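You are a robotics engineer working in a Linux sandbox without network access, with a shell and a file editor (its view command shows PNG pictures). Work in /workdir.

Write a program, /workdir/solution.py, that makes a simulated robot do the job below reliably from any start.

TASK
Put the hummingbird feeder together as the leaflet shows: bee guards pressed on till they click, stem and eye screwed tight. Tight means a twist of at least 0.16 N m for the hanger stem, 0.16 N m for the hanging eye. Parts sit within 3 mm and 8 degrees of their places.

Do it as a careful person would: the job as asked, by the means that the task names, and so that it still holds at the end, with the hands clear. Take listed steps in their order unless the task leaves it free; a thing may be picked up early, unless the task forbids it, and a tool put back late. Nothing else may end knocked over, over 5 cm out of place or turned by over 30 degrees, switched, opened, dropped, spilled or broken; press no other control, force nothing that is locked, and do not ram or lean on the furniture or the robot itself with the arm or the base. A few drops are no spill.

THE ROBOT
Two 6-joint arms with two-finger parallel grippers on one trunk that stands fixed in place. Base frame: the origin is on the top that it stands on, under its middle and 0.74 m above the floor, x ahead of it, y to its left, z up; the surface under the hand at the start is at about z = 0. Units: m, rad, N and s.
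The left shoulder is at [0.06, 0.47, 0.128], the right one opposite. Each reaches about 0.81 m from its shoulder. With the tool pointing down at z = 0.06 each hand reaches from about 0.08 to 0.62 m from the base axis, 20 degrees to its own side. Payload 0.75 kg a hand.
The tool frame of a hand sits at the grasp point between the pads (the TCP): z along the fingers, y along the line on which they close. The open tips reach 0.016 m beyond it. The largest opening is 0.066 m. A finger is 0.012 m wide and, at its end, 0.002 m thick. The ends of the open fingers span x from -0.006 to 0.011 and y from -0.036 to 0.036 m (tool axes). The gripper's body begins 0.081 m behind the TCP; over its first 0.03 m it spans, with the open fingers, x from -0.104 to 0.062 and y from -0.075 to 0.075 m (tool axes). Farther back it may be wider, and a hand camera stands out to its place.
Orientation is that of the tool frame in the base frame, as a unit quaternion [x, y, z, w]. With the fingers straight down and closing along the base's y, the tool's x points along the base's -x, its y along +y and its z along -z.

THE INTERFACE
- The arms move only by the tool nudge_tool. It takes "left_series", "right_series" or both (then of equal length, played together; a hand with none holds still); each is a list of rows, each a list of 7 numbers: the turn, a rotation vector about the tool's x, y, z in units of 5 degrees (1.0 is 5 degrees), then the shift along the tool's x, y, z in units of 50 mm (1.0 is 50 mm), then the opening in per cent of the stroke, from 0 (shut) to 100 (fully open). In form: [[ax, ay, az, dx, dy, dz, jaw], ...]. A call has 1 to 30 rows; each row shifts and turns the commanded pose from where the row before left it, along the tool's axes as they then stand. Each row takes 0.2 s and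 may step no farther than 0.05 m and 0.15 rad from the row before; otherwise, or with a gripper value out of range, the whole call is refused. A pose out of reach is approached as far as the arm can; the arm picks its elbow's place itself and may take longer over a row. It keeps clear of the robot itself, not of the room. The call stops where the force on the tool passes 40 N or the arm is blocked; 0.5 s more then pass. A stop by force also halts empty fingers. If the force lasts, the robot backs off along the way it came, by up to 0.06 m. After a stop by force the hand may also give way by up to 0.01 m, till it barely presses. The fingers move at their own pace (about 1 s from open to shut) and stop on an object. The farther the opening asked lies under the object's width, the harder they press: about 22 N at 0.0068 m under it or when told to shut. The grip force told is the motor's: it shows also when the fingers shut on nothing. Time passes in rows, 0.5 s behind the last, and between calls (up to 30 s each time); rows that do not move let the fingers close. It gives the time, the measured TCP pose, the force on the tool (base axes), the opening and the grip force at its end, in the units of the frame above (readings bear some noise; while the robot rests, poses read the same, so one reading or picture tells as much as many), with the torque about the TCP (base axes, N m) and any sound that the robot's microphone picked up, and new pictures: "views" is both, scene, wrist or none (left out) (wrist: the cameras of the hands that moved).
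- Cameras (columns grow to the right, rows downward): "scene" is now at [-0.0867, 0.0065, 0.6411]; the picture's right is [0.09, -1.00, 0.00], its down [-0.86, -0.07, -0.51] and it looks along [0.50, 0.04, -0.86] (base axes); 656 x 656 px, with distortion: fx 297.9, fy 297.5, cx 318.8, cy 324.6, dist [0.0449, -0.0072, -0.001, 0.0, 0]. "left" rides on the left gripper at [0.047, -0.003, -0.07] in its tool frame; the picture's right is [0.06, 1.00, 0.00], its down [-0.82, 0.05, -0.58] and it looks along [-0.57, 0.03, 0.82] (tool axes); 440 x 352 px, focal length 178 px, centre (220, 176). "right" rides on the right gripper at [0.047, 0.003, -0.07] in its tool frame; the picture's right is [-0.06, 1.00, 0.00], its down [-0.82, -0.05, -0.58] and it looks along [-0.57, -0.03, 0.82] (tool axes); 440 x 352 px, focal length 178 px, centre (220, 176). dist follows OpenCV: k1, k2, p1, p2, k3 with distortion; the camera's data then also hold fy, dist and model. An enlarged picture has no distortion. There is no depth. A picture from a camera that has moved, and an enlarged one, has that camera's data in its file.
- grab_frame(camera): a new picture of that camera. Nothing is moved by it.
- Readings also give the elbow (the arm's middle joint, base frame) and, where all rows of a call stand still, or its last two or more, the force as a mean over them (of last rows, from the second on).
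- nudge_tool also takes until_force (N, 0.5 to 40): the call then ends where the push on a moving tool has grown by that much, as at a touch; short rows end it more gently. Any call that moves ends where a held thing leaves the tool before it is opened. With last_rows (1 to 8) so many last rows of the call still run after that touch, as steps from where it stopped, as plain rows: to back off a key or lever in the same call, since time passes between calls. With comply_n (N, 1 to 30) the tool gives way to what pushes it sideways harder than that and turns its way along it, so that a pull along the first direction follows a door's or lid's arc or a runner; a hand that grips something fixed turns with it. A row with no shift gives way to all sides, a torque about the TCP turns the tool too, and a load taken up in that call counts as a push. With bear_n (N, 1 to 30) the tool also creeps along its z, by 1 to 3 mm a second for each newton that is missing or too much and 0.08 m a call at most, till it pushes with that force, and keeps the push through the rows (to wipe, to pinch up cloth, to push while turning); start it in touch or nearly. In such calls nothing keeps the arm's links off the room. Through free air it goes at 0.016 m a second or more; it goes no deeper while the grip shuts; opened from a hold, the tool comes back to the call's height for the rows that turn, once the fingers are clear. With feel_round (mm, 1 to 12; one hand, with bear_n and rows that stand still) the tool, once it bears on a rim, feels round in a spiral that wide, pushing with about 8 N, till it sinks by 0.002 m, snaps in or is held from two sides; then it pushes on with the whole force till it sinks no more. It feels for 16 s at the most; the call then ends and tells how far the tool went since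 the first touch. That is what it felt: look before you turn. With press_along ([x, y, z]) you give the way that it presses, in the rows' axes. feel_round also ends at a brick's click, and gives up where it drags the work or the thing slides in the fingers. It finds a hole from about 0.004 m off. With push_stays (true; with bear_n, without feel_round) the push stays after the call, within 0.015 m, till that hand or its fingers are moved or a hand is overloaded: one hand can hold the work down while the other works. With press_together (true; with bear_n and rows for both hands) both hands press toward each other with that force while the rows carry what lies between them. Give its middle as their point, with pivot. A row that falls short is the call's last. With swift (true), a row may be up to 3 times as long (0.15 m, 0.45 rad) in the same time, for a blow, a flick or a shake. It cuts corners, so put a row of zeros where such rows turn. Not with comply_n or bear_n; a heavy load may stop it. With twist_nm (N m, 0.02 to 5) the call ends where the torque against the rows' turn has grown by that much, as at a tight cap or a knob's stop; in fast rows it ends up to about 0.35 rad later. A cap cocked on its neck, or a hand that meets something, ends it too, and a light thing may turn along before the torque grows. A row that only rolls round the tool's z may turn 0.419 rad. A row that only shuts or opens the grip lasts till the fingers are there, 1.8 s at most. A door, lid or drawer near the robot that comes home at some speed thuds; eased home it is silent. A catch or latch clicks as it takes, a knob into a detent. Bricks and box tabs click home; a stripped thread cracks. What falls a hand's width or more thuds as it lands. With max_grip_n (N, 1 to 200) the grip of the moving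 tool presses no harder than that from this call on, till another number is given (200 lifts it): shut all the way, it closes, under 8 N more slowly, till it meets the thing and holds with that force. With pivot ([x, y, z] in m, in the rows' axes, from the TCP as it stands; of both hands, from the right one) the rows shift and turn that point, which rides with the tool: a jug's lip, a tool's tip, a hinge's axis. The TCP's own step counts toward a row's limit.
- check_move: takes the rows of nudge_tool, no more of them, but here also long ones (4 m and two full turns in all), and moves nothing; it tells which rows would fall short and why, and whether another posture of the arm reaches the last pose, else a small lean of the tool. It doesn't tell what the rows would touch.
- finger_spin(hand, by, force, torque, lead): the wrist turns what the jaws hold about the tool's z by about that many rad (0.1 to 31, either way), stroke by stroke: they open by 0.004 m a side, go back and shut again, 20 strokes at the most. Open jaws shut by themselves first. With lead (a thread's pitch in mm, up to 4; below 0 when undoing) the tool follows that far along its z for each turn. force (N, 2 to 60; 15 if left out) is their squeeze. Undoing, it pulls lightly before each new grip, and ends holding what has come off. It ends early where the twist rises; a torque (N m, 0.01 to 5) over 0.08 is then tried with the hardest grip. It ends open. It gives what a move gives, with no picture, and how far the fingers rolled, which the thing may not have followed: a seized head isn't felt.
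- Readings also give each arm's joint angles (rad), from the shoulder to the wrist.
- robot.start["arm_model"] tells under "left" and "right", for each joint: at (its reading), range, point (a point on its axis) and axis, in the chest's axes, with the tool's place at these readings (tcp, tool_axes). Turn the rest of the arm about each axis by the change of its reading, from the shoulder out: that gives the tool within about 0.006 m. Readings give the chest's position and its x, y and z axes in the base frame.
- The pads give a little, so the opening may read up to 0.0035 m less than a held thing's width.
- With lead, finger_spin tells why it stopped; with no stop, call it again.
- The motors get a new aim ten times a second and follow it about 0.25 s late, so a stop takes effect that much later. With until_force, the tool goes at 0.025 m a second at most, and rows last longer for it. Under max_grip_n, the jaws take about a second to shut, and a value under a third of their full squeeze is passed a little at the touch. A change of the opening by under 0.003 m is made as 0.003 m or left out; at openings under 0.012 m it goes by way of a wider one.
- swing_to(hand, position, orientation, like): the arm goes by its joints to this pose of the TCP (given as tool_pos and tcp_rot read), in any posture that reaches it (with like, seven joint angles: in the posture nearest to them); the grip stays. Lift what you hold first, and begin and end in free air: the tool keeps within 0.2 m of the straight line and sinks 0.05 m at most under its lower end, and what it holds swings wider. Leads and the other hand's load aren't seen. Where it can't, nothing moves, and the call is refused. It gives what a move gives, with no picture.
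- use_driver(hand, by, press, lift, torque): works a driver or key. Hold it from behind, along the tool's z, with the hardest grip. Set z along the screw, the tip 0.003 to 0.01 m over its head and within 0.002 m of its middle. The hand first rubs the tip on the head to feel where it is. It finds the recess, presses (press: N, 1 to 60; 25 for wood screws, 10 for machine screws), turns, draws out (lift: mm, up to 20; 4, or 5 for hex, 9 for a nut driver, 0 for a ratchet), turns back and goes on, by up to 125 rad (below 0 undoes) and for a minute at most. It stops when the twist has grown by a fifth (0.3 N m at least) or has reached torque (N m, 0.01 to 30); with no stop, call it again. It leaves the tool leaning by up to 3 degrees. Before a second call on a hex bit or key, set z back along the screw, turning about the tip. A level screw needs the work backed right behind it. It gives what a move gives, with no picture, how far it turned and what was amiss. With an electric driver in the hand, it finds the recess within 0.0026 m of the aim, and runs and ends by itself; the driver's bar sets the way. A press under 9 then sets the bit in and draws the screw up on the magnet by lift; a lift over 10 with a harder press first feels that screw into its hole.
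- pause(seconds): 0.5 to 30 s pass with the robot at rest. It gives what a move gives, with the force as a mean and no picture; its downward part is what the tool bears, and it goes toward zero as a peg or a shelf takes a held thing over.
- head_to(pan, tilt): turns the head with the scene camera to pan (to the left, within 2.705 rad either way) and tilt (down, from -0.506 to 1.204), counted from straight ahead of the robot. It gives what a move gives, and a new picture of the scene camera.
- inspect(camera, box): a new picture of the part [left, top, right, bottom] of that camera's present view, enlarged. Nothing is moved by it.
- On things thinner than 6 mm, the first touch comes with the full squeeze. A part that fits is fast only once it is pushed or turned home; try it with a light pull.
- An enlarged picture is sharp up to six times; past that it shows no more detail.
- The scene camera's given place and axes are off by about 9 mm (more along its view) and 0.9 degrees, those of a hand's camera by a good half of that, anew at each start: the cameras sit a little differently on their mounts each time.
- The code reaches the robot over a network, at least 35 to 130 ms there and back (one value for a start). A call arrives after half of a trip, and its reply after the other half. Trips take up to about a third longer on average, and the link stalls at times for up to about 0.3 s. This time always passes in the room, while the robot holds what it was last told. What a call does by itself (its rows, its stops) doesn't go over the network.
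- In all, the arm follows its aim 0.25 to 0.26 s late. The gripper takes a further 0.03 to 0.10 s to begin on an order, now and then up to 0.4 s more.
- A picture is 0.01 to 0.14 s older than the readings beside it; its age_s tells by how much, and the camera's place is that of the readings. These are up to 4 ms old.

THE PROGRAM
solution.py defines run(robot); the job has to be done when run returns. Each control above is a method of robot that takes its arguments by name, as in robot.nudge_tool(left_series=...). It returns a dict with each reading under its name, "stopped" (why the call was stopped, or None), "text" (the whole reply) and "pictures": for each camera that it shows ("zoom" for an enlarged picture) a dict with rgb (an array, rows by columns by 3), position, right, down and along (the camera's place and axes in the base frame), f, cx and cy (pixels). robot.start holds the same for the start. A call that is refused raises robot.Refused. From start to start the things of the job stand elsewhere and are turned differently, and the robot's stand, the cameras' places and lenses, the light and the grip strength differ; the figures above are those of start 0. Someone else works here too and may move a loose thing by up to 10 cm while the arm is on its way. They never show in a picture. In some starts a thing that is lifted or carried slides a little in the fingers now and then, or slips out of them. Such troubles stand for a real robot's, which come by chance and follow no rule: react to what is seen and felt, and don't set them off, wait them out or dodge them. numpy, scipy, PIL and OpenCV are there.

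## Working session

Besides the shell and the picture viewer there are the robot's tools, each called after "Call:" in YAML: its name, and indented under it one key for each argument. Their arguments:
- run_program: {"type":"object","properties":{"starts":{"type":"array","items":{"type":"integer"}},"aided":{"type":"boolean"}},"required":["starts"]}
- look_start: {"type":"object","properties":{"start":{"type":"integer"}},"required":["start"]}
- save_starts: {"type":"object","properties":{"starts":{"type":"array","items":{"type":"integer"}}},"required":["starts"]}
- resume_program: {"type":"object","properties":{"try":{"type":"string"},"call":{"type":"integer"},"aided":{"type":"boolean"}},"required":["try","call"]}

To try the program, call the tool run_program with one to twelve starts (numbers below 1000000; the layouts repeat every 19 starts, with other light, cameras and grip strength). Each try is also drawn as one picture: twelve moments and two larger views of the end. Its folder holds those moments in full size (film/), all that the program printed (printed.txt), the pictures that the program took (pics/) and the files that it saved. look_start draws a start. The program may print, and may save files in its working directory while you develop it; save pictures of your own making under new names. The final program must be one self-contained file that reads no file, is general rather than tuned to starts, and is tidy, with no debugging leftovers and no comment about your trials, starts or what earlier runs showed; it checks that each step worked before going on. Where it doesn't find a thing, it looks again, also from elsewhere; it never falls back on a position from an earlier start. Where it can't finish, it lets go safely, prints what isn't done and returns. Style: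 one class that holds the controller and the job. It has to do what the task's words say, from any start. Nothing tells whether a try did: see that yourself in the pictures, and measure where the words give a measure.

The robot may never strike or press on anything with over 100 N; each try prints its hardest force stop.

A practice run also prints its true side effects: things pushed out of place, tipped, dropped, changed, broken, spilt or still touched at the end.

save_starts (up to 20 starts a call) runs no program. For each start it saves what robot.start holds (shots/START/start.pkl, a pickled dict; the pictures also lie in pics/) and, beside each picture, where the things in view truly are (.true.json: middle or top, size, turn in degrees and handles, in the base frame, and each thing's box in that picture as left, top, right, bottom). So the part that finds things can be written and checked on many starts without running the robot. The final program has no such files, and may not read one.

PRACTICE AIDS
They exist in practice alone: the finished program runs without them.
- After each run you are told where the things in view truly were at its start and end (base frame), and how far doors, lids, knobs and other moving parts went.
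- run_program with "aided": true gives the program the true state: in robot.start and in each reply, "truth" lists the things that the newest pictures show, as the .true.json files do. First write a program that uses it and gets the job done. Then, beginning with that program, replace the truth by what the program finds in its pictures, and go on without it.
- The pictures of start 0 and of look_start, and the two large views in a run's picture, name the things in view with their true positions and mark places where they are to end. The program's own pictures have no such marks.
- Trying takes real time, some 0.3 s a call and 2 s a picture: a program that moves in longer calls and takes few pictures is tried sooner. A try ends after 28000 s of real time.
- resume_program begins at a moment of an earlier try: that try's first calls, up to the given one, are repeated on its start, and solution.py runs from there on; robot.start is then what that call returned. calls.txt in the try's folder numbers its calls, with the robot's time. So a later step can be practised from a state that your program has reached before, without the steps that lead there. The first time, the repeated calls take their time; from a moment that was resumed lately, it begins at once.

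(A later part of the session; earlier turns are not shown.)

```bash
cd /workdir && sed -n 290,408p src/c_class.py
```

```text
    # ------------------------------------------------------------ finding the parts

    def turn_head(self, pan, tilt):
        picture = self.robot.head_to(pan=pan, tilt=tilt)["pictures"]["scene"]
        self.head.T = camera_pose(picture)
        return view_of(picture, self.scene)

    def ground(self, view, pixel):
        """The place on the table, or on the cover, of a low thing that is seen at this pixel."""
        T, deck = self.pose(view.camera), self.pose(self.cover)[2, 3] + DECK * MM
        place = cast(view, T, pixel, deck + 0.01)
        if not (self.cover.known and apart(place, self.place(self.cover)) < 0.08):
            place = cast(view, T, pixel, 0.01)
        return place - [0, 0, 0.01]

    def strange_blobs(self, view, colour):
        """The blobs of a colour over the free table that no known part accounts for."""
        T, explained = self.pose(view.camera), blank(view)
        for part in self.parts:
            shape = SHAPES["bowl" if colour == "white" and part is self.dish else part.kind]
            if part.known and (shape.colour in (colour, "warm") or part is self.cover and colour == "white"):
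                silhouette(view, shape, inverse(T) @ self.pose(part), explained, int(shape.colour in (colour, "warm")))
        scale = view.f / T[2, 3]
        mask = (colour_map(view, colour) > 0.5) & (grown(explained, int(1 + 2 * MM * scale)) == 0)
        _, _, stats, middles = cv2.connectedComponentsWithStats(grown(mask.astype(np.uint8), int(1.5 * MM * scale)))
        for (left, top, wide, high, area), middle in zip(stats[1:], middles[1:]):
            place = self.ground(view, middle)
            if (area > 15 * (MM * scale) ** 2 and look_up(self.fixed_heights, place) == 0
                    and -0.07 < place[0] < 0.8 and abs(place[1]) < 0.65):
                whole = min(left, top) > 0 and (np.array([left + wide, top + high]) < view.size).all()
                yield middle, max(wide, high) * (inverse(T) @ np.r_[place, 1])[2] / view.f, whole

    def best_rest(self, view, kind, place, tilt, hidden):
        """The best silhouette score of a part that rests near a place at this lean, and its pose."""
        T, shape = self.pose(view.camera), SHAPES[kind]
        yaws = np.arange(0, 360 if tilt % 180 else KINDS[kind].period or 1, 4 if kind == "cover" else 12)
        spins = range(0, 72, 12) if (kind, tilt) == ("flower", 90) else [90]
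        poses = np.concatenate([resting(kind, place, yaws, tilt, spin) for spin in spins])
        window = (4 * MM + min(0.5 * shape.radius, 0.02)) * view.f / np.linalg.norm(T[:3, 3] - place)
        score, seen = match_silhouette(view, shape, inverse(T) @ poses, window, hidden)
        best = poses[np.abs(poses - T @ seen)[:, :3, :3].sum((1, 2)).argmin()]
        return score, shift(cast(view, T, project(view, seen[:3, 3]), best[2, 3]) - best[:3, 3]) @ best

    def identify(self, view, colour, middle, extent):
        """Takes a blob for the missing part whose silhouette fits it best, in doubt for an upright one."""
        place, choices = self.ground(view, middle), []
        for kind, spec in KINDS.items():
            if SHAPES[kind].colour.replace("warm", "red") == colour and 0.7 < extent / SHAPES[kind].radius < 3.6:
                for tilt in spec.grips:
                    score, pose = self.best_rest(view, kind, place, tilt, blank(view))
                    choices.append((score + 0.08 * (tilt == 0), score, kind, pose))
        if choices:
            _, score, kind, pose = max(choices, key=lambda choice: choice[0])
            part = next((p for p in self.missing() if p.kind == kind), None)
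            if part and score > 0.5:
                self.assume(part, None, pose, self.on_table(part, pose, 0.1, 10 * DEG))
                part.known = bool(self.observe(view, part, 0))

    def recognise(self, view, part):
        """Makes sure from nearby that a loose part rests as it was seen; else learns how it does."""
        def trial(window, bonus):
            fit = self.measure(view, part, window)
            return fit.share - 0.01 * fit.surprise + bonus if fit else 0, part.T, self.P.copy(), window

        seen, hidden, trials = part.T, self.hidden(view, part), [trial(None, 0.1)]
        floor = carry(seen, part.shape.points)[:, 2].min() if posture(part.kind, seen) else seen[2, 3]
        place = np.r_[self.place(part)[:2], floor]
        for tilt in KINDS[part.kind].grips if trials[0][0] < 0.95 else ():
            pose = self.best_rest(view, part.kind, place, tilt, hidden)[1]
            self.assume(part, None, pose, self.on_table(part, pose, 0.1, 10 * DEG))
            trials.append(trial(0, 0))
        _, part.T, self.P, window = max(trials, key=lambda result: result[0])
        part.known = bool(self.observe(view, part, window))
        require(part.known and np.linalg.norm(gap(seen, part.T)[3:]) < 0.25, f"the {part.kind} isn't as it was seen")

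    def on_table(self, part, T, slide, twist):
        """The errors of a part that rests on the table."""
        if lies(part.kind, T):
            return [slide, slide, 0.5 * MM, 1.5 * DEG, 1.5 * DEG, twist]
        return [slide, slide, 0.1 * MM, 0, 0, twist if KINDS[part.kind].period else 0]

    def missing(self):
        return [part for part in self.parts if not part.known]

    def search(self, view):
        """Looks closely at each strange blob of a picture, as long as parts are missing."""
        for colour in COLOURS:
            done = []
            while any(part.shape.colour.replace("warm", "red") == colour for part in self.missing()):
                todo = [middle for middle, _, _ in self.strange_blobs(view, colour)
                        if all(apart(middle, other) > 20 for other in done)]
                if not todo:
                    break
                done.append(todo[0])
                near = self.picture(view.camera, todo[0], 165)
                for shade in COLOURS:
                    for middle, extent, whole in self.strange_blobs(near, shade):
                        if whole:
                            self.identify(near, shade, middle, extent)

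    def take_stock(self):
        """Finds the feeder anew and sees which parts are on it."""
        self.track_feeder(self.scene, 35 * MM, 30 * DEG)
        view, found = self.close_up(self.scene, self.cover, margin=0.04), self.cover.T

        def agreement(fifths):
            self.cover.T = found @ turn(Z, fifths * 72 * DEG)
            return sum(bool(self.looks_seated(view, part)) for part in self.parts[2:] if part.fitted)

        agreement(max(range(5), key=agreement))
        for part in self.parts[2:]:
            if part.fitted and self.looks_seated(view, part) is False:
                self.forget(part)
        for part in self.missing():
            part.bearer, seats = self.free_seats(part.kind, [0])
            for part.seat in seats if part.kind == self.next_kind() else ():
                self.assume(part, part.bearer, part.seat, np.zeros(6))
                if self.looks_seated(view, part):
                    self.count_as_seated(part)
```

```bash
cd /workdir && cat src/d_job.py src/e_fit.py
```

```text
    # ------------------------------------------------------------ picking up and putting down

    def lift_for(self, part):
        """How far the fingers have to rise from a grip to be clear of the part."""
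        return max(0.04, np.ptp(carry(self.pose(part), part.shape.points)[:, 2]) + 0.012)

    def choices(self, part, tilts, chart):
        """For each tilt and arm the handiest grasp of a part, as (cost, arm, tool pose)."""
        found, T = [], self.pose(part)
        for rank, (skew, tilt) in enumerate(product(SKEWS if lies(part.kind, T) else [0], tilts)):
            alike, width = grasps(part.kind, T, tilt, skew)
            for poses in alike[:, None] if lies(part.kind, T) else [alike]:
                for arm in self.arms:
                    stretch = apart(poses[:, :3, 3] - HAND * poses[:, :3, 2], SHOULDERS[arm.side])
                    cost = self.effort(arm, poses) + 40 * np.maximum(stretch - 0.52, 0) + 2 * arm.parked + 3 * rank
                    best = self.cheapest(arm, poses, cost, width + PLAY, chart, lift=self.lift_for(part))
                    if best is not None:
                        found.append((cost[best], arm, poses[best]))
        return sorted(found, key=lambda choice: choice[0])

    def pick(self, arm, part, grasp):
        """Grips and lifts a part."""
        self.take_turn(arm)
        hold, lift = inverse(self.pose(part)) @ grasp, rise(self.lift_for(part))
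        width = grasps(part.kind, self.pose(part))[1]
        arm.opening = STROKE
        self.travel(arm, lift @ grasp, self.chart())
        self.loosen(part, self.on_table(part, self.pose(part), 1.5 * MM, 2 * DEG))
        for _ in range(3):
            self.recognise(self.close_up(arm.camera, part, margin=20 * MM), part)
            grasp = self.pose(part) @ hold
            if apart(self.pose(arm.tool)[:3, 3], grasp[:3, 3]) < 5 * MM:
                break
            self.glide(arm, lift @ grasp)
        arm.opening = width + PLAY
        self.grip(arm, part, grasp, width)
        self.look_at_load(arm)
        self.glide(arm, rise(0.04) @ self.pose(arm.tool), pace=0.6)

    def grip(self, arm, part, grasp, width):
        self.settle(arm, grasp, 1.5 * MM, 1.5 * MM)
        self.confirm(arm, grasp, 5 * MM)
        self.set_jaw(arm, 0)
        if not -5.5 * MM < arm.width - width < 2.5 * MM:
            part.known = part.fitted
            raise RuntimeError(f"the fingers have missed the {part.kind}")
        self.attach(part, arm.tool)
        part.T = shift([0, -carry(part.T, part.shape.middle[None])[0, 1], 0]) @ part.T
        self.loosen(part, [0.7 * MM, 0.7 * MM, 0.2 * MM, 0.7 * DEG, 0.7 * DEG, 4 * DEG])

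    def let_go(self, arm, opening):
        """Takes the push off and opens the fingers."""
        arm.opening = opening
        self.send(arm, [self.aim_for(arm, arm.q)] * 3)

    def look_at_load(self, arm, view=None):
        """Finds the held part in the fingers, also if it has slid in them."""
        part = self.load(arm)
        view = view or self.close_up(arm.camera, part, margin=7 * MM)
        if self.observe(view, part) is False:
            self.loosen(part, [3 * MM] * 3 + [6 * DEG] * 3)
            return self.observe(view, part)
        return True

    def free_spots(self, part):
        """Places with room round them, within easy reach and off the work place, and their costs."""
        taken = self.chart(part).tight > 2 * MM
        room = cv2.distanceTransform((~taken).astype(np.uint8), cv2.DIST_L2, 5) * CELL
        spots, room = MAP_PLACES[::10, ::10].reshape(-1, 2), room[::10, ::10].ravel()
        reach = np.c_[spots[:, 0], abs(spots[:, 1])] - SHOULDERS["left"][:2]
        stretch, bearing = np.linalg.norm(reach, axis=1), heading(reach)
        need = max(0.04, self.bulk(part).radius + 0.01)
        good = ((room > need) & (abs(stretch - 0.38) < 0.14) & (bearing > -66 * DEG) & (abs(spots[:, 1]) < 0.52)
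                & (off_work_place(spots) > WORK_ROOM + 0.01 + need) & (reach[:, 0] > 0))
        cost = (apart(spots, self.place(part)) + 0.5 * apart(spots, WORK_PLACE) + 0.2 * self.whim(len(spots))
                - 6 * np.minimum(room, need + 0.04))
        return np.c_[spots, np.zeros(len(spots))][good], 20 * cost[good]

    def is_handy(self, part, rest, chart):
        """Whether a part that rests so can be taken from straight above or, if it has to be, stood up."""
        poses, width = grasps(part.kind, rest, max(STAND_UP_TILTS) if posture(part.kind, rest) else 0)
        poses = poses[:1] if lies(part.kind, rest) else poses
        return any(self.cheapest(arm, poses, np.zeros(len(poses)), width + 2 * PLAY, chart, lift=0.07) is not None
                   for arm in self.arms)

    def berth(self, arm, part, in_hand, places, tilt, chart):
        """A handy pose at this lean, on one of the places, to which this grip can bring a part; or None."""
        spots, spot_costs = places
        spins = np.arange(-90, 270, 180 if part.kind == "eye" else 2)
        level = (turn(Y, tilt * DEG) @ turn(Z, spins * DEG) @ inverse(in_hand))[:, 2]
        spin = spins[(2 * abs(level[:, 1]) + level[:, 2]).argmin()]  # the fingers side by side, from above
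        rests = resting(part.kind, np.zeros(3), np.arange(0, 360, 20), tilt, spin)
        cost = np.repeat(spot_costs, len(rests))
        rests = (shift(spots)[:, None] @ rests).reshape(-1, 4, 4)
        poses = rests @ inverse(in_hand)
        q = self.joints(arm, poses)
        cost = cost + self.effort(arm, poses) + 2 * abs(q[:, 3]) + 8 * np.maximum(0.8 - q[:, 4], 0)
        cost[poses[:, 2, 2] > -0.2] = np.inf
        found = islice(self.feasible(arm, poses, cost, STROKE, chart, lift=0.05), 200)
        return next((rests[k] for k in found if self.is_handy(part, rests[k], chart)), None)

    def relay(self, part, places=None):
        """Puts a part down on a handier spot: upright, or so that it topples upright, or else as it lies.
        False if there is no way to."""
        places = places or self.free_spots(part)
        chart, tilt, topples = self.chart(part), posture(part.kind, self.pose(part)), KINDS[part.kind].topples
        for goal in [goal for goal in (0, *topples) if goal < tilt - 45] + [tilt]:
            for _, arm, grasp in self.choices(part, TILTS if goal == tilt else STAND_UP_TILTS, chart):
                rest = self.berth(arm, part, inverse(grasp) @ self.pose(part), places, goal, chart)
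                if rest is not None:
                    self.pick(arm, part, grasp)
                    self.put_down(arm, part, rest)
                    if goal in topples:
                        self.forget(part)
                        self.survey()
                    return True
        return False

    def put_down(self, arm, part, rest):
        self.travel(arm, rise(0.04) @ rest @ inverse(part.T), self.chart())
        self.loosen(part, SLIDE)
        self.look_at_load(arm)
        goal = rest @ inverse(part.T)
        self.glide(arm, rise(6 * MM) @ goal, pace=0.6)
        self.glide(arm, rise(-2.5 * MM) @ goal, pace=0.3)
        require(self.pose(arm.tool)[2, 3] < goal[2, 3] + 7 * MM, f"the {part.kind} doesn't get down to the table")
        rest = shift(np.r_[(self.pose(part) - rest)[:2, 3], 0]) @ rest
        self.assume(part, None, rest, self.on_table(part, rest, 2 * MM, 3 * DEG))
        self.let_go(arm, arm.width + 24 * MM)
        self.glide(arm, rise(0.05) @ goal, pace=0.6)

    def make_room(self, part):
        """Draws the feeder away from a part that lies close by it.  False if that wouldn't help."""
        away = (WORK_PLACE - self.place(part)) * [1, 1, 0]
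        place, here = WORK_PLACE + 0.04 * away / np.linalg.norm(away), self.place(self.cover)
        helps = self.cover.fitted and apart(here, self.place(part)) < 0.18 and apart(here, place) > 0.015
        if helps:
            self.slide_feeder(place)
        return helps

    def fetch(self, kind):
        """Picks up a part of this kind upright, with the fingers straight down.  Gives the arm."""
        for _ in range(8):
            parts = [part for part in self.loose_parts() if part.kind == kind]
            direct = [choice + (part,) for part in parts if posture(kind, self.pose(part)) == 0
                      for choice in self.choices(part, [0], self.chart(part))]
            if direct:
                _, arm, grasp, part = min(direct, key=lambda choice: choice[0])
                self.pick(arm, part, grasp)
                return arm
            neighbours = [other for other in self.loose_parts() if other.kind != kind and not other.secure
                          and any(apart(self.place(other), self.place(part)) < 0.1 for part in parts)]
            if not (any(map(self.relay, parts + neighbours)) or any(map(self.make_room, parts))):
                break
        raise RuntimeError(f"no {kind} can be gripped")

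    # ------------------------------------------------------------ fitting

    def free_seats(self, kind, yaws):
        """The part that bears this kind of part, and its free seats, turned by these angles."""
        spec = KINDS[kind]
        base = next(part for part in self.parts if part.kind == spec.base)
        seats = turn(Z, np.arange(spec.count) * 72 * DEG) @ shift(np.array(spec.seat) * MM)
        for part in self.parts:
            if part.kind == kind and part.fitted:
                seats = seats[apart(seats[:, :3, 3], part.seat[:3, 3]) > 0.02]
        return base, (seats[:, None] @ turn(Z, yaws)).reshape(-1, 4, 4)

    def choose_seat(self, arm, part, chart):
        """Takes the handiest seat for the held part: near the arm, with the cover in the hand camera's view."""
        base, seats = self.free_seats(part.kind, np.arange(-18, 342, 72 if part.kind == "flower" else 15) * DEG)
        spec, poses = KINDS[part.kind], self.pose(base) @ seats @ inverse(part.T)
        cost = self.effort(arm, poses) + 30 * apart(poses[:, :3, 3], SHOULDERS[arm.side])
        if spec.count > 1:
            cost += 2.5 * abs(wrap(heading(poses[:, :3, 0]) - heading(poses[:, :3, 3] - self.place(base))))
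        if spec.threaded:
            cost += 3 * abs(self.joints(arm, poses)[:, 5] + 2.5)
        best = self.cheapest(arm, poses, cost, arm.width + PLAY, chart, lift=(spec.entry + spec.hover) * MM)
        require(best is not None, f"this arm can't bring the {part.kind} to its place")
        part.bearer, part.seat = base, seats[best]

    def off_seat(self, part):
        """A part's pose as seen from its seat."""
        return inverse(self.pose(part.bearer) @ part.seat) @ self.pose(part)

    def tool_at(self, part, height):
        """The tool pose that holds the gripped part so high over its seat."""
        return self.pose(part.bearer) @ part.seat @ rise(height) @ inverse(part.T)

    def take_aim(self, arm, part):
        """Looks at the held part and at the feeder below it."""
        if part is self.cover:
            view = self.close_up(self.scene, self.cover, self.dish)
            require(self.observe(view, self.cover), "the cover isn't seen in the hand")
            self.dish.known = self.observe(view, self.dish) is not False
            require(self.dish.known, "the dish isn't where it was seen")
            return
        view = self.track_feeder(arm.camera, 1.5 * MM, 3 * DEG)
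        self.loosen(part, SLIDE)
        require(self.look_at_load(arm, view if part is self.stem else None), f"the {part.kind} isn't seen in the hand")
        if part.bearer is self.stem:
            rod = Record(**{**vars(self.stem), "shape": SHAPES["tip" if part.kind == "eye" else "stem"]})
            self.observe(self.close_up(arm.camera, rod, margin=6 * MM), rod)

    def enter(self, arm, part):
        """Lowers the held part on to its peg or rod by the shoulder alone, which keeps it in line.
        Where it comes to stand on the tip, it is lifted and tried a little to the side."""
        entry = KINDS[part.kind].entry * MM
        k = np.arange(30)
        goals = shift(0.7 * MM * np.sqrt(k)[:, None] * turn(Z, 2.4 * k)[:, :3, 0]) @ self.tool_at(part, entry)
        for _ in range(PECKS):
            self.settle(arm, rise(3.5 * MM) @ goals[0], 1.0 * MM, 2 * MM)
            way = entry - 6 * MM - self.off_seat(part)[2, 3]
            down = np.eye(6)[1] * way / levers(arm.side, arm.q)[1, 2]
            self.follow(arm, arm.q + np.linspace(0, 1, 4)[1:, None] * down)
            if self.off_seat(part)[2, 3] < entry - 2.3 * MM:
                return True
            goals = goals[1:][apart(goals[1:, :3, 3], self.pose(arm.tool)[:3, 3]) > 1.2 * MM]
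        return False

    def fit(self, arm, part):
        """Brings the held part to its place on the feeder."""
        spec, chart = KINDS[part.kind], self.chart()
        self.choose_seat(arm, part, chart)
        hover = (spec.entry + spec.hover) * MM
        if part is self.cover:
            aside = np.array(SHOULDERS[arm.side]) - self.place(self.dish)
            self.travel(arm, shift(0.15 * aside / np.linalg.norm(aside) * [1, 1, 0]) @ self.tool_at(part, hover), chart)
            self.loosen(part, SLIDE)
            self.look_at_load(arm)
            self.loosen(self.dish, self.on_table(self.dish, self.pose(self.dish), 1.5 * MM, 0))
            self.take_aim(arm, part)
        self.travel(arm, self.tool_at(part, hover), chart)
        self.sounds = []
        for _ in range(4):
            self.take_aim(arm, part)
            part.fitted = self.enter(arm, part) and (spec.threaded or self.sink(arm, part))
            if part.fitted:
                break
            self.glide(arm, self.tool_at(part, hover), pace=0.5)
        require(part.fitted, f"the {part.kind} doesn't go on")
        if spec.threaded:
            self.run_down(arm, part)
        else:
            if part.kind == "guard":
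                self.push(arm, 15)
                part.secure = "snap" in self.sounds
            self.leave_on_seat(arm, part)
        self.glide(arm, rise(self.lift_for(part)) @ self.pose(arm.tool), pace=0.6)
        if part is self.cover:
            self.track_feeder(arm.camera, 1 * MM, 1 * DEG)
        else:
            require(self.looks_seated(self.picture(arm.camera), part) is not False, f"the {part.kind} isn't on its seat")

    def sink(self, arm, part):
        """Lowers a part that is on its peg or rod.  True if it gets down to its seat, a guard to its catch."""
        self.glide(arm, self.tool_at(part, -2.5 * MM), pace=0.35)
        limit = (4.5 if part.kind == "guard" else 2.5) * MM
        if self.off_seat(part)[2, 3] > limit:
            self.push(arm, 6)
        return self.off_seat(part)[2, 3] < limit

    def count_as_seated(self, part):
        spin = heading(self.off_seat(part)[:3, 0])
        self.assume(part, part.bearer, part.seat @ turn(Z, spin), [0.5 * MM, 0.5 * MM, 0.3 * MM, 0, 0, 2 * DEG])
        part.fitted, part.secure = True, part.secure or part.kind in ("cover", "flower", "moat")
        if part is self.cover:  # from now on the cover is what shows where the feeder is
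            self.attach(part, None)
            self.attach(self.dish, part)
            self.dish.shape = SHAPES["stud"]

    def leave_on_seat(self, arm, part):
        self.count_as_seated(part)
        wide = 2 * np.hypot(*part.shape.points.T[:2]).max() + 14 * MM
        self.let_go(arm, wide if KINDS[part.kind].threaded else arm.width + PLAY)

    def hover(self, arm, part, T):
        """Takes a hand over a tool pose at a fitted part, looks at the feeder and gives the pose anew."""
        hold = inverse(self.pose(part)) @ T
        self.take_turn(arm)
        arm.opening = STROKE
        self.travel(arm, rise(self.lift_for(part)) @ T, self.chart())
        self.track_feeder(arm.camera, 1.5 * MM, 3 * DEG)
        return self.pose(part) @ hold

    def slide_feeder(self, place):
        """Draws the feeder over the table by its topmost part."""
        top = [part for part in self.parts if part.fitted and KINDS[part.kind].count == 1][-1]
        way = shift((place - self.place(self.cover)) * [1, 1, 0])
        choices = [(arm, grasp) for _, arm, grasp in self.choices(top, [0], self.chart(top))
                   if reachable(arm.side, self.joints(arm, way @ grasp))]
        require(choices, "the feeder is out of reach")
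        arm, grasp = choices[0]
        self.settle(arm, rise(2 * MM) @ self.hover(arm, top, grasp), 1.5 * MM, 1.5 * MM)
        self.set_jaw(arm, 0)
        before = self.pose(arm.tool)
        self.glide(arm, way @ before, pace=0.2)
        self.cover.T = shift((self.pose(arm.tool) - before)[:3, 3] * [1, 1, 0]) @ self.cover.T
        self.let_go(arm, STROKE)
        self.withdraw(arm)
        self.track_feeder(arm.camera, 3 * MM, 10 * DEG)

    def press_home(self, guard):
        """Presses on a guard's top until it clicks."""
        poses = self.pose(guard) @ rise(guard.shape.top) @ turn(Z, np.arange(24) * 15 * DEG) @ DOWN @ shift([-PAD_X, 0, -TIP_Z])
        chart = self.chart(guard)
        arm = min(self.arms, key=lambda arm: apart(SHOULDERS[arm.side], self.place(guard)))
        cost = abs(wrap(heading(poses[:, :3, 0]) - heading(self.place(guard) - self.place(self.cover))))
        best = self.cheapest(arm, poses, cost, STROKE, chart, lift=self.lift_for(guard))
        require(best is not None, "a guard is out of reach")
        home = self.hover(arm, guard, poses[best])
        self.set_jaw(arm, 6 * MM)
        self.settle(arm, rise(3 * MM) @ home, 1 * MM, 2 * MM)
        self.glide(arm, rise(-3 * MM) @ home, pace=0.3)
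        self.sounds = []
        for force in (14, 20, 26):
            if "snap" not in self.sounds:
                self.push(arm, force)
        self.push(arm, 0)
        guard.secure = "snap" in self.sounds or abs((self.pose(arm.tool) - home)[2, 3]) < 2.5 * MM
        self.glide(arm, rise(0.03) @ self.pose(arm.tool), pace=0.6)
        require(guard.secure, "a guard doesn't click")

    # ------------------------------------------------------------ screwing

    def stroke(self, arm, part, end, stride, twist):
        """Turns the gripped screw clockwise up to a reading of the wrist, and lets it go.
        Gives whether it met this twist on the way, and how far the feeder turned along."""
        angles = np.arange(stride, max(end - arm.q[5], 2 * stride), stride)[:30]
        self.send(arm, arm.aim + np.outer(angles, np.eye(6)[5]), twist_nm=twist)
        felt, before = bool(self.stopped), self.cover.T
        self.cover.T = shift((self.place(part) - self.place(self.cover)) * [1, 1, 0]) @ before
        self.track_feeder(arm.camera, 3 * MM, 30 * DEG)
        self.leave_on_seat(arm, part)
        return felt, abs(gap(before, self.cover.T)[5])

    def regrip(self, arm, part, rolls):
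        """Takes a screw anew, with the wrist as far back as this range of rolls allows."""
        poses, width = grasps(part.kind, rise(2 * MM) @ self.pose(part))
        q = self.joints(arm, poses)
        best = np.where(q[:, 5] > rolls[0], q[:, 5], np.inf).argmin()
        self.send(arm, [np.r_[arm.aim[:5], q[best, 5]]])
        self.grip(arm, part, poses[best], width)

    def run_down(self, arm, part):
        """One stroke on the gripped screw.  True if it has come to its seat, where the feeder turns along."""
        self.push(arm, 2)
        felt, along = self.stroke(arm, part, ROLLS[-1], 0.3, SEATED_TWIST)
        return felt or along > 10 * DEG

    def foothold(self, helper):
        """A tool pose with the fingertips on the cover, on either side of a flower, or None."""
        skews = np.array([0, -10, 10]) * DEG
        pegs = turn(Z, np.arange(5) * 72 * DEG) @ shift([PEG_CIRCLE * MM, 0, DECK * MM])
        holds = turn(Z, skews) @ shift([6 * MM, 0, 0]) @ turn(Y, 52 * DEG) @ DOWN @ shift([2 * MM, 0, -TIP_Z])
        poses, shoulder = (self.pose(self.cover) @ pegs[:, None] @ holds).reshape(-1, 4, 4), SHOULDERS[helper.side]
        handiest = heading(shoulder - self.place(self.cover)) - np.sign(shoulder[1]) * 55 * DEG
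        cost = abs(wrap(heading(-poses[:, :3, 2]) - handiest)) + 1.2 * np.tile(abs(skews), 5)
        cost += 5 * np.maximum(0.55 - self.joints(helper, poses)[:, 4], 0)
        chart, starts = self.chart(), self.joints(helper, rise(0.01) @ poses @ rise(-0.07))
        cost[~(reachable(helper.side, starts) & self.is_clear(helper, starts, STROKE, chart, True))] = np.inf
        best = self.cheapest(helper, rise(6 * MM) @ poses, cost, STROKE, chart, lift=0.02)
        return None if best is None else poses[best]

    def steady(self, helper, arm):
        """Holds the feeder down with the helper.  Gives the rolls at which the other hand keeps clear of it."""
        T = self.foothold(helper)
        require(T is not None, "the other hand can't hold the feeder")
        tools = self.pose(arm.tool) @ turn(Z, ROLLS - arm.q[5])
        clear = np.array([cdist(carry(tool, GRIPPER_BODY), carry(T, GRIPPER_BODY)).min() > 0.014 for tool in tools])
        runs = np.split(np.arange(len(ROLLS)), np.flatnonzero(np.diff(clear)) + 1)
        rolls = ROLLS[max(runs, key=lambda run: clear[run].sum())]
        self.send(arm, [np.r_[arm.aim[:5], rolls[0]]])
        helper.opening = STROKE
        self.travel(helper, rise(0.01) @ T @ rise(-0.07), self.chart())
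        self.glide(helper, rise(0.008) @ T, pace=0.6)
        self.glide(helper, rise(-0.004) @ T, pace=0.3)
        self.push(helper, 12)
        self.confirm(helper, T, 8 * MM)
        return rolls

    def screw_tight(self, part):
        """Runs a screw down to its seat, then tightens it while the other hand holds the feeder."""
        choices = [(arm, grasp) for _, arm, grasp in self.choices(part, [0], self.chart(part))
                   if self.foothold(self.other(arm)) is not None]
        if not choices:
            for neighbour in self.loose_parts():
                if not neighbour.secure:
                    self.relay(neighbour)
        require(choices, f"the hands have no room to tighten the {part.kind}")
        arm, grasp = choices[0]
        helper = self.other(arm)
        self.glide(arm, rise(4 * MM) @ self.hover(arm, part, grasp), pace=0.7)
        for _ in range(16):
            if not part.snug:
                self.regrip(arm, part, ROLLS)
                part.snug = self.run_down(arm, part)
        rolls = self.steady(helper, arm)
        self.track_feeder(arm.camera, 2 * MM, 3 * DEG)
        for twist in TIGHT_TWISTS:
            self.regrip(arm, part, rolls)
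            part.secure = self.stroke(arm, part, rolls[-1], 0.05, twist)[0]
            if part.secure:
                break
        self.withdraw(helper)
        self.track_feeder(arm.camera, 3 * MM, 5 * DEG)
        self.withdraw(arm)
        part.snug = part.secure
        require(part.secure, f"the {part.kind} doesn't get tight")
```

```bash
cd /workdir && cat src/f_steps.py dev.py; cat lg.sh mk.sh dry.sh
```

```text
    # ------------------------------------------------------------ the job

    def withdraw(self, arm):
        """Draws the tool a little up and then back along its fingers, or else on up, into the clear."""
        here, chart, paths = rise(0.012) @ self.pose(arm.tool), self.chart(), []
        least = self.present_clearance(arm, arm.width, chart)
        for way in (-here[:3, 2], [0, 0, 1]):
            path = self.joints(arm, shift(np.outer(np.arange(17) * 0.01, way)) @ here)
            safe = reachable(arm.side, path, RESERVE) & self.is_clear(arm, path, arm.width, chart, False, least)
            paths.append(path[np.logical_and.accumulate(safe)])
            free = np.flatnonzero(self.is_clear(arm, paths[-1][2:], arm.width, chart, True))
            if len(free):
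                return self.drive(arm, path[:free[0] + 3], pace=0.6)
        self.drive(arm, np.vstack([arm.q, max(paths, key=len)[:5]]), pace=0.6)

    def free_hand(self, arm):
        """Leaves what a hand holds where it is safe, and brings the hand into the clear."""
        part = self.load(arm)
        if part and part.fitted:
            self.leave_on_seat(arm, part)
        elif part:
            self.withdraw(arm)
            tilts = sorted(KINDS[part.kind].grips, key=lambda tilt: abs(tilt * DEG - lean(self.pose(part))))
            rests = (self.berth(arm, part, part.T, self.free_spots(part), tilt, self.chart()) for tilt in tilts)
            rest = next((rest for rest in rests if rest is not None), None)
            require(rest is not None, f"there is no place for the {part.kind}")
            self.put_down(arm, part, rest)
        else:
            self.let_go(arm, arm.width + 12 * MM)
        self.withdraw(arm)

    def attempt(self, action, *arguments):
        """Does a step; after a setback it frees the hands, looks over the table and tries another way."""
        for self.setbacks in range(TRIES):
            try:
                if self.setbacks:
                    self.free_hands()
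                    self.survey()
                return action(*arguments)
            except Exception as trouble:
                print("Setback:", trouble)
        raise RuntimeError("too many setbacks")

    def free_hands(self):
        for arm in sorted(self.arms, key=lambda arm: arm.opening == 0):
            if not arm.parked:
                self.free_hand(arm)

    def in_the_way(self, part):
        """Whether a part lies on the work place, or would be shut in between that and the camera's pole."""
        need = 0.19 if part is self.cover else WORK_ROOM + max(part.shape.radius - 0.018, 0)
        place = self.place(part)
        if part.kind in ("moat", "eye"):
            return off_work_place(place) < need or apart(place, (0.06, 0)) < 0.1
        return apart(place, WORK_PLACE) < need or apart(place, (0.06, 0)) < 0.07

    def set_dish(self):
        """Stands the dish on the work place, with room round it."""
        for _ in self.parts:
            blocking = [part for part in self.loose_parts() if part is not self.dish and self.in_the_way(part)]
            if not any(self.relay(part) for part in blocking):
                break
        require(not blocking, "the work place can't be cleared")
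        if apart(self.place(self.dish), WORK_PLACE) > 12 * MM:
            require(self.relay(self.dish, (WORK_PLACE[None], np.zeros(1))), "the dish can't be moved")
        self.dish.secure = True

    def next_kind(self):
        return next((part.kind for part in self.parts[1:] if not part.secure), None)

    def advance(self):
        """Puts the next part on the feeder and makes it fast."""
        kind = self.next_kind()
        place = TOP_PLACE if kind in ("moat", "eye") else WORK_PLACE
        if kind == "cover":
            self.set_dish()
        elif kind and apart(self.place(self.cover), place) > 14 * MM:
            self.slide_feeder(place)
        if kind and not any(part.fitted and not part.secure for part in self.parts):
            arm = self.fetch(kind)
            self.fit(arm, self.load(arm))
        for part in self.parts:
            if part.fitted and not part.secure:
                self.screw_tight(part) if KINDS[part.kind].threaded else self.press_home(part)

    def build(self):
        try:
            for arm in self.arms:
                self.take_command(arm)
            self.attempt(self.survey)
            for arm in self.arms[::-1]:
                self.attempt(self.calibrate, arm)
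            self.assemble()
        except Exception as trouble:
            print("Giving up:", trouble)
        self.finish()

    def assemble(self):
        """Works through the leaflet's steps until a last look shows every part in its place."""
        for _ in range(2 * len(self.parts)):
            if self.next_kind():
                self.attempt(self.advance)
            else:
                self.attempt(self.survey)
                if not self.next_kind():
                    return

    def finish(self):
        for _ in range(3):
            try:
                self.free_hands()
                for arm in self.arms:
                    self.park(arm)
                break
            except Exception as trouble:
                print("Setback:", trouble)
        missing = [part.kind for part in self.parts if not part.secure]
        print("Not done: " + ", ".join(missing) if missing else "The feeder is put together.")


def run(robot):
    Feeder(robot).build()
import sys,os,pickle,time,traceback,numpy as np,cv2
sys.path.insert(0,'/workdir')
import feeder as F
from feeder import *
np.set_printoptions(precision=2,suppress=True,linewidth=200)
cv2.setNumThreads(1)
NAMES={'feeder dish':'dish','feeder cover':'cover','feeder flower':'flower','ant moat':'moat','bee guard':'guard','hanger stem':'stem','hanging eye':'eye'}
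OUT=[None]
def say(*a):
    if OUT[0] is None: OUT[0]=open('dev.txt','w')
    print(*a,file=OUT[0],flush=True)
class Tap:
    def __init__(s,robot,n=0):
        s.r=robot; s.start=robot.start; s.Refused=robot.Refused; s.n=n; s.last=dict(robot.start)
        s.f=open('tape.pkl','wb'); pickle.dump(('start',{},dict(robot.start),n),s.f)
    def __getattr__(s,name):
        def call(**kw):
            s.n+=1
            try: r=getattr(s.r,name)(**kw)
            except s.Refused as e:
                pickle.dump((name,kw,str(e),s.n),s.f); say(s.n,'REFUSED',name,e); raise
            pickle.dump((name,kw,dict(r),s.n),s.f); s.f.flush(); s.last.update(r); s.reply=r
            return r
        return call
def tape(path):
    with open(path,'rb') as f:
        while True:
            try: yield pickle.load(f)
            except EOFError: return
class End(BaseException): pass
class Replay:
    class Refused(Exception): pass
    def __init__(s,folder,n=0):
        s.it=tape(folder+'/tape.pkl'); _,_,s.start,s.n=next(s.it); s.last=dict(s.start)
        while s.n<n:
            _,_,r,s.n=next(s.it)
            if isinstance(r,dict): s.last.update(r)
    def __getattr__(s,name):
        def call(**kw):
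            try: nm,k,r,s.n=next(s.it)
            except StopIteration: raise End('tape over')
            if nm!=name: raise End(f'diverged at {s.n}: {name} vs {nm}')
            if isinstance(r,str): raise s.Refused(r)
            s.last.update(r); s.reply=r; return r
        return call
def overlay(f,view,part,T0=None,scale=2):
    im=cv2.resize(np.clip(view.image,0,255).astype(np.uint8),None,fx=scale,fy=scale,interpolation=cv2.INTER_CUBIC) if not hasattr(view,'drawn') else view.drawn
    hid=f.hidden(view,part)
    for T,c in ((T0,(255,0,255)),(f.relation(part,view.camera)[0],(0,0,255))):
        if T is None: continue
        _,at,n,_=outline(view,part.shape,T,hid)
        for p in (at+0.5)*scale-0.5: cv2.circle(im,tuple(np.round(p*8).astype(int)),5,c,-1,cv2.LINE_AA,3)
    if len(at):
        off,ok=find_edges(view,at,n,part.shape.colour,2.5)
        for p in ((at+n*off[:,None])[ok]+0.5)*scale-0.5: cv2.circle(im,tuple(np.round(p*8).astype(int)),4,(0,255,0),-1,cv2.LINE_AA,3)
    view.drawn=im; return im
LASTFIT=[None]
_fit=F.fit_outline
def fit_(*a): LASTFIT[0]=r=_fit(*a); return r
F.fit_outline=fit_
class Dev(Feeder):
    DRAW=None; VERB=1
    def tag(s): return f'[{s.robot.n} {s.robot.last.get("time",0):.0f}s]'
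    def nm(s,p): return p.kind+str([x.columns for x in s.parts].index(p.columns))
    def true(s,part):
        T=[t for t in s.robot.last.get('truth',[]) if NAMES.get(t['name'])==part.kind]
        if not T: return None
        return min(T,key=lambda t:np.linalg.norm(t['centre']-s.place(part)))
    def observe(s,view,part,*a,**k):
        T0=s.relation(part,view.camera)[0]; LASTFIT[0]=None
        r=super().observe(view,part,*a,**k); f=LASTFIT[0]
        T1,J=s.relation(part,view.camera); d=gap(T0,T1); t=s.true(part)
        if r is not None or s.VERB>1:
            say(s.tag(),'  obs',view.camera.name,'z%.1f'%(view.f/view.camera.f),s.nm(part),r,'share %.2f/%d'%(f.share,f.total) if f else '','d',d[:3]*1000,np.round(d[3:]/DEG,1),*(('err',np.round((s.place(part)-t['centre'])*1000,1),'tilt',t['tilt']) if t else ()))
        if s.DRAW and s.DRAW(s.robot.n,r): cv2.imwrite(f'/workdir/v/o{s.robot.n:04d}.png',overlay(s,view,part,T0)[...,::-1])
        return r
    def tint(s,view,part):
        r=super().tint(view,part)
        if part.parent is not None or r is None or r<0.45: say(s.tag(),'  tint',view.camera.name,s.nm(part),part.fitted,r if r is None else round(float(r),2))
        return r
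    def grip(s,arm,part,*a):
        try: return super().grip(arm,part,*a)
        finally: say(s.tag(),'  grip',s.nm(part),'w %.1f'%(arm.width*1000),'N',s.robot.last[arm.side+'_grip_force'])
    def follow(s,arm,goals):
        super().follow(arm,goals)
        e=(forward(arm.side,arm.q)-forward(arm.side,goals[-1]))[:3,3]*1000
        if s.VERB>0: say(s.tag(),'  go',arm.side[0],len(goals),np.round(s.pose(arm.tool)[:3,3]*1000).astype(int),'e',np.round(e,1),'dq',np.round((arm.q-goals[-1])*1000).astype(int),'F',s.robot.last.get(arm.side+'_contact_force'))
    def enter(s,arm,part):
        n=s.robot.n; r=super().enter(arm,part)
        say(s.tag(),'enter',s.nm(part),r,'off',s.off_seat(part)[:3,3]*1000,'entry',KINDS[part.kind].entry,'calls',s.robot.n-n); return r
    def stroke(s,arm,p,end,stride,twist):
        q=arm.q[5]; r=super().stroke(arm,p,end,stride,twist)
        say(s.tag(),'roll %.2f -> %.2f of %.2f'%(q,arm.q[5],end),r[0],'along %.0f'%(r[1]/DEG),'twist',twist); return r
    def track_feeder(s,*a):
        b=s.cover.T; r=super().track_feeder(*a)
        say(s.tag(),'track %.1f %.1f'%(gap(b,s.cover.T)[5]/DEG,apart(b[:3,3],s.cover.T[:3,3])*1000),*[(k,t['centre'],t['yaw'],t['tilt']) for k in ('cover','stem','eye') for t in s.robot.last.get('truth',[]) if NAMES.get(t['name'])==k and t['centre'][2]>0.04]); return r
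    def attempt(s,action,*a):
        s.save(action.__name__+' '+str(s.next_kind())); return super().attempt(action,*a)
    def free_hands(s):
        say(s.tag(),'FREE HANDS'); return super().free_hands()
    def recognise(s,view,part):
        s.merits=[]
        try: return super().recognise(view,part)
        finally:
            t=s.true(part); say(s.tag(),'  recog',s.nm(part),' '.join(s.merits),'now',posture(part.kind,part.T),'true',t and t['tilt']); s.merits=None
    def measure(s,view,part,*a):
        f=super().measure(view,part,*a)
        if getattr(s,'merits',None) is not None: s.merits.append('%d:%s'%(posture(part.kind,part.T),f and '%.2f/%.0f'%(f.share,f.surprise)))
        return f
    def let_go(s,arm,*a):
        p=s.load(arm)
        if p: say(s.tag(),'let_go',s.nm(p),'at',s.pose(p)[:3,3]*1000,'lean %.1f'%(lean(s.pose(p))/DEG),'w',arm.width,'F',s.robot.last.get(arm.side+'_contact_force'))
        return super().let_go(arm,*a)
    def take_readings(s,r):
        extra={k:v for k,v in r.items() if not k.startswith(('left','right','chest','head')) and k not in('time','text','stopped','pictures','truth')}
        extra.pop('stops so far',0)
        if extra: say(s.tag(),'  EXTRA',extra)
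        if 'out of reach' in r['text']: say(s.tag(),'  REACH',r['text'][-250:])
        return super().take_readings(r)
    def save(s,label=''):
        pickle.dump({k:v for k,v in s.__dict__.items() if k!='robot'},open(f'ck{s.robot.n}.pkl','wb')); say(s.tag(),'CHECKPOINT',label)
def show(s,x):
    if isinstance(x,Record): return x.side if getattr(x,'side',None) else s.nm(x) if hasattr(x,'kind') else '.'
    if isinstance(x,np.ndarray) and x.shape==(4,4): return '%s/%.0f'%(np.round(x[:3,3]*1000).astype(int),lean(x)/DEG)
    if isinstance(x,dict): return '{..}'
    return str(x)[:60]
def trace(name):
    if not hasattr(Feeder,name): return
    def f(s,*a,**k):
        say(s.tag(),name,*[show(s,x) for x in a]); t=time.process_time()
        try: r=getattr(super(Dev,s),name)(*a,**k)
        except Exception as e:
            if not hasattr(e,'told'): e.told=1; say(s.tag(),name,'RAISED',repr(e),'' if type(e) is RuntimeError else traceback.format_exc())
            raise
        if r is not True and r is not None: say(s.tag(),name,'->',show(s,r),'w',[round(a.width*1000,1) for a in s.arms])
        return r
    setattr(Dev,name,f)
for n in 'advance take_stock survey calibrate pick relay put_down fetch set_dish fit screw_tight steady press_home slide_feeder withdraw finish'.split(): trace(n)
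def make(robot,ck=None):
    if ck:
        s=Dev.__new__(Dev); s.__dict__.update(pickle.load(open(ck,'rb'))); n=int(os.path.basename(ck)[2:-4])
        s.robot=Tap(robot,n) if not isinstance(robot,Replay) else robot
        return s
    return Dev(Tap(robot) if not isinstance(robot,Replay) else robot)
def calib(s):
    for a in s.arms:
        sd=np.sqrt(np.diag(s.P))*1000
        say(a.side,'bias',a.bias*1000,'sd',sd[a.columns][:6],'base',a.base*1000,'mount',a.camera.T[:3,3]*1000,'sd',sd[a.camera.columns][:3])

def rest(s):
    try: s.assemble()
    except Exception as e: print('Giving up',e)
    s.finish()

def begin(s):
    for a in s.arms: s.take_command(a)
    s.attempt(s.survey)
    for a in s.arms[::-1]: s.attempt(s.calibrate,a)
def drop(s,part,tilt,h):
    spots,costs=s.free_spots(part); chart=s.chart(part)
    for _,arm,grasp in s.choices(part,STAND_UP_TILTS,chart):
        r=s.berth(arm,part,inverse(grasp)@s.pose(part),(spots+[0,0,h],costs),tilt,chart)
        if r is None: continue
        s.pick(arm,part,grasp)
        s.travel(arm,rise(0.03)@r@inverse(part.T),s.chart()); s.glide(arm,r@inverse(part.T))
        s.assume(part,None,resting(part.kind,s.place(part)*[1,1,0],0),np.zeros(6)); at=s.place(part)
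        s.let_go(arm,STROKE); s.withdraw(arm); s.forget(part); s.survey(); t=s.true(part)
        say(s.tag(),'DROPPED',part.kind,tilt,h,'at',at*1000,'->',t['centre'],t['tilt'],'seen',posture(part.kind,part.T))
        return
    say('NO DROP',part.kind,tilt,h)
def scramble(s,plan):
    for kind,drops in plan.items():
        for part,(tilt,h) in zip([p for p in s.parts if p.kind==kind],drops):
            try: drop(s,part,tilt,h)
            except Exception as e:
                say('DROP FAILED',repr(e)); s.attempt(lambda:(s.free_hands(),s.survey()))
#!/bin/sh
# lg.sh RUN from to [all]
awk -v a=$2 -v b=$3 '{n=substr($1,2)+0} /^\[/{on=(n>=a&&n<=b)} on' runs/$1/dev.txt | if [ -z "$4" ]; then grep -v '  go \|  obs\|CHECK\|seek\|^chest\|^head\|joints allow\|  tint'; else cat; fi | cut -c1-${W:-200}
#!/bin/sh
cd /workdir && cat src/[a-f]_*.py > feeder.py && python3 -c "import feeder"
#!/bin/sh
cd /workdir; python3 t6.py $1 > o1.txt 2>&1 & python3 t6.py $2 > o2.txt 2>&1; wait; cat o1.txt o2.txt | sed 's/\[Giving up.*//' | cut -c1-${3:-500}
```

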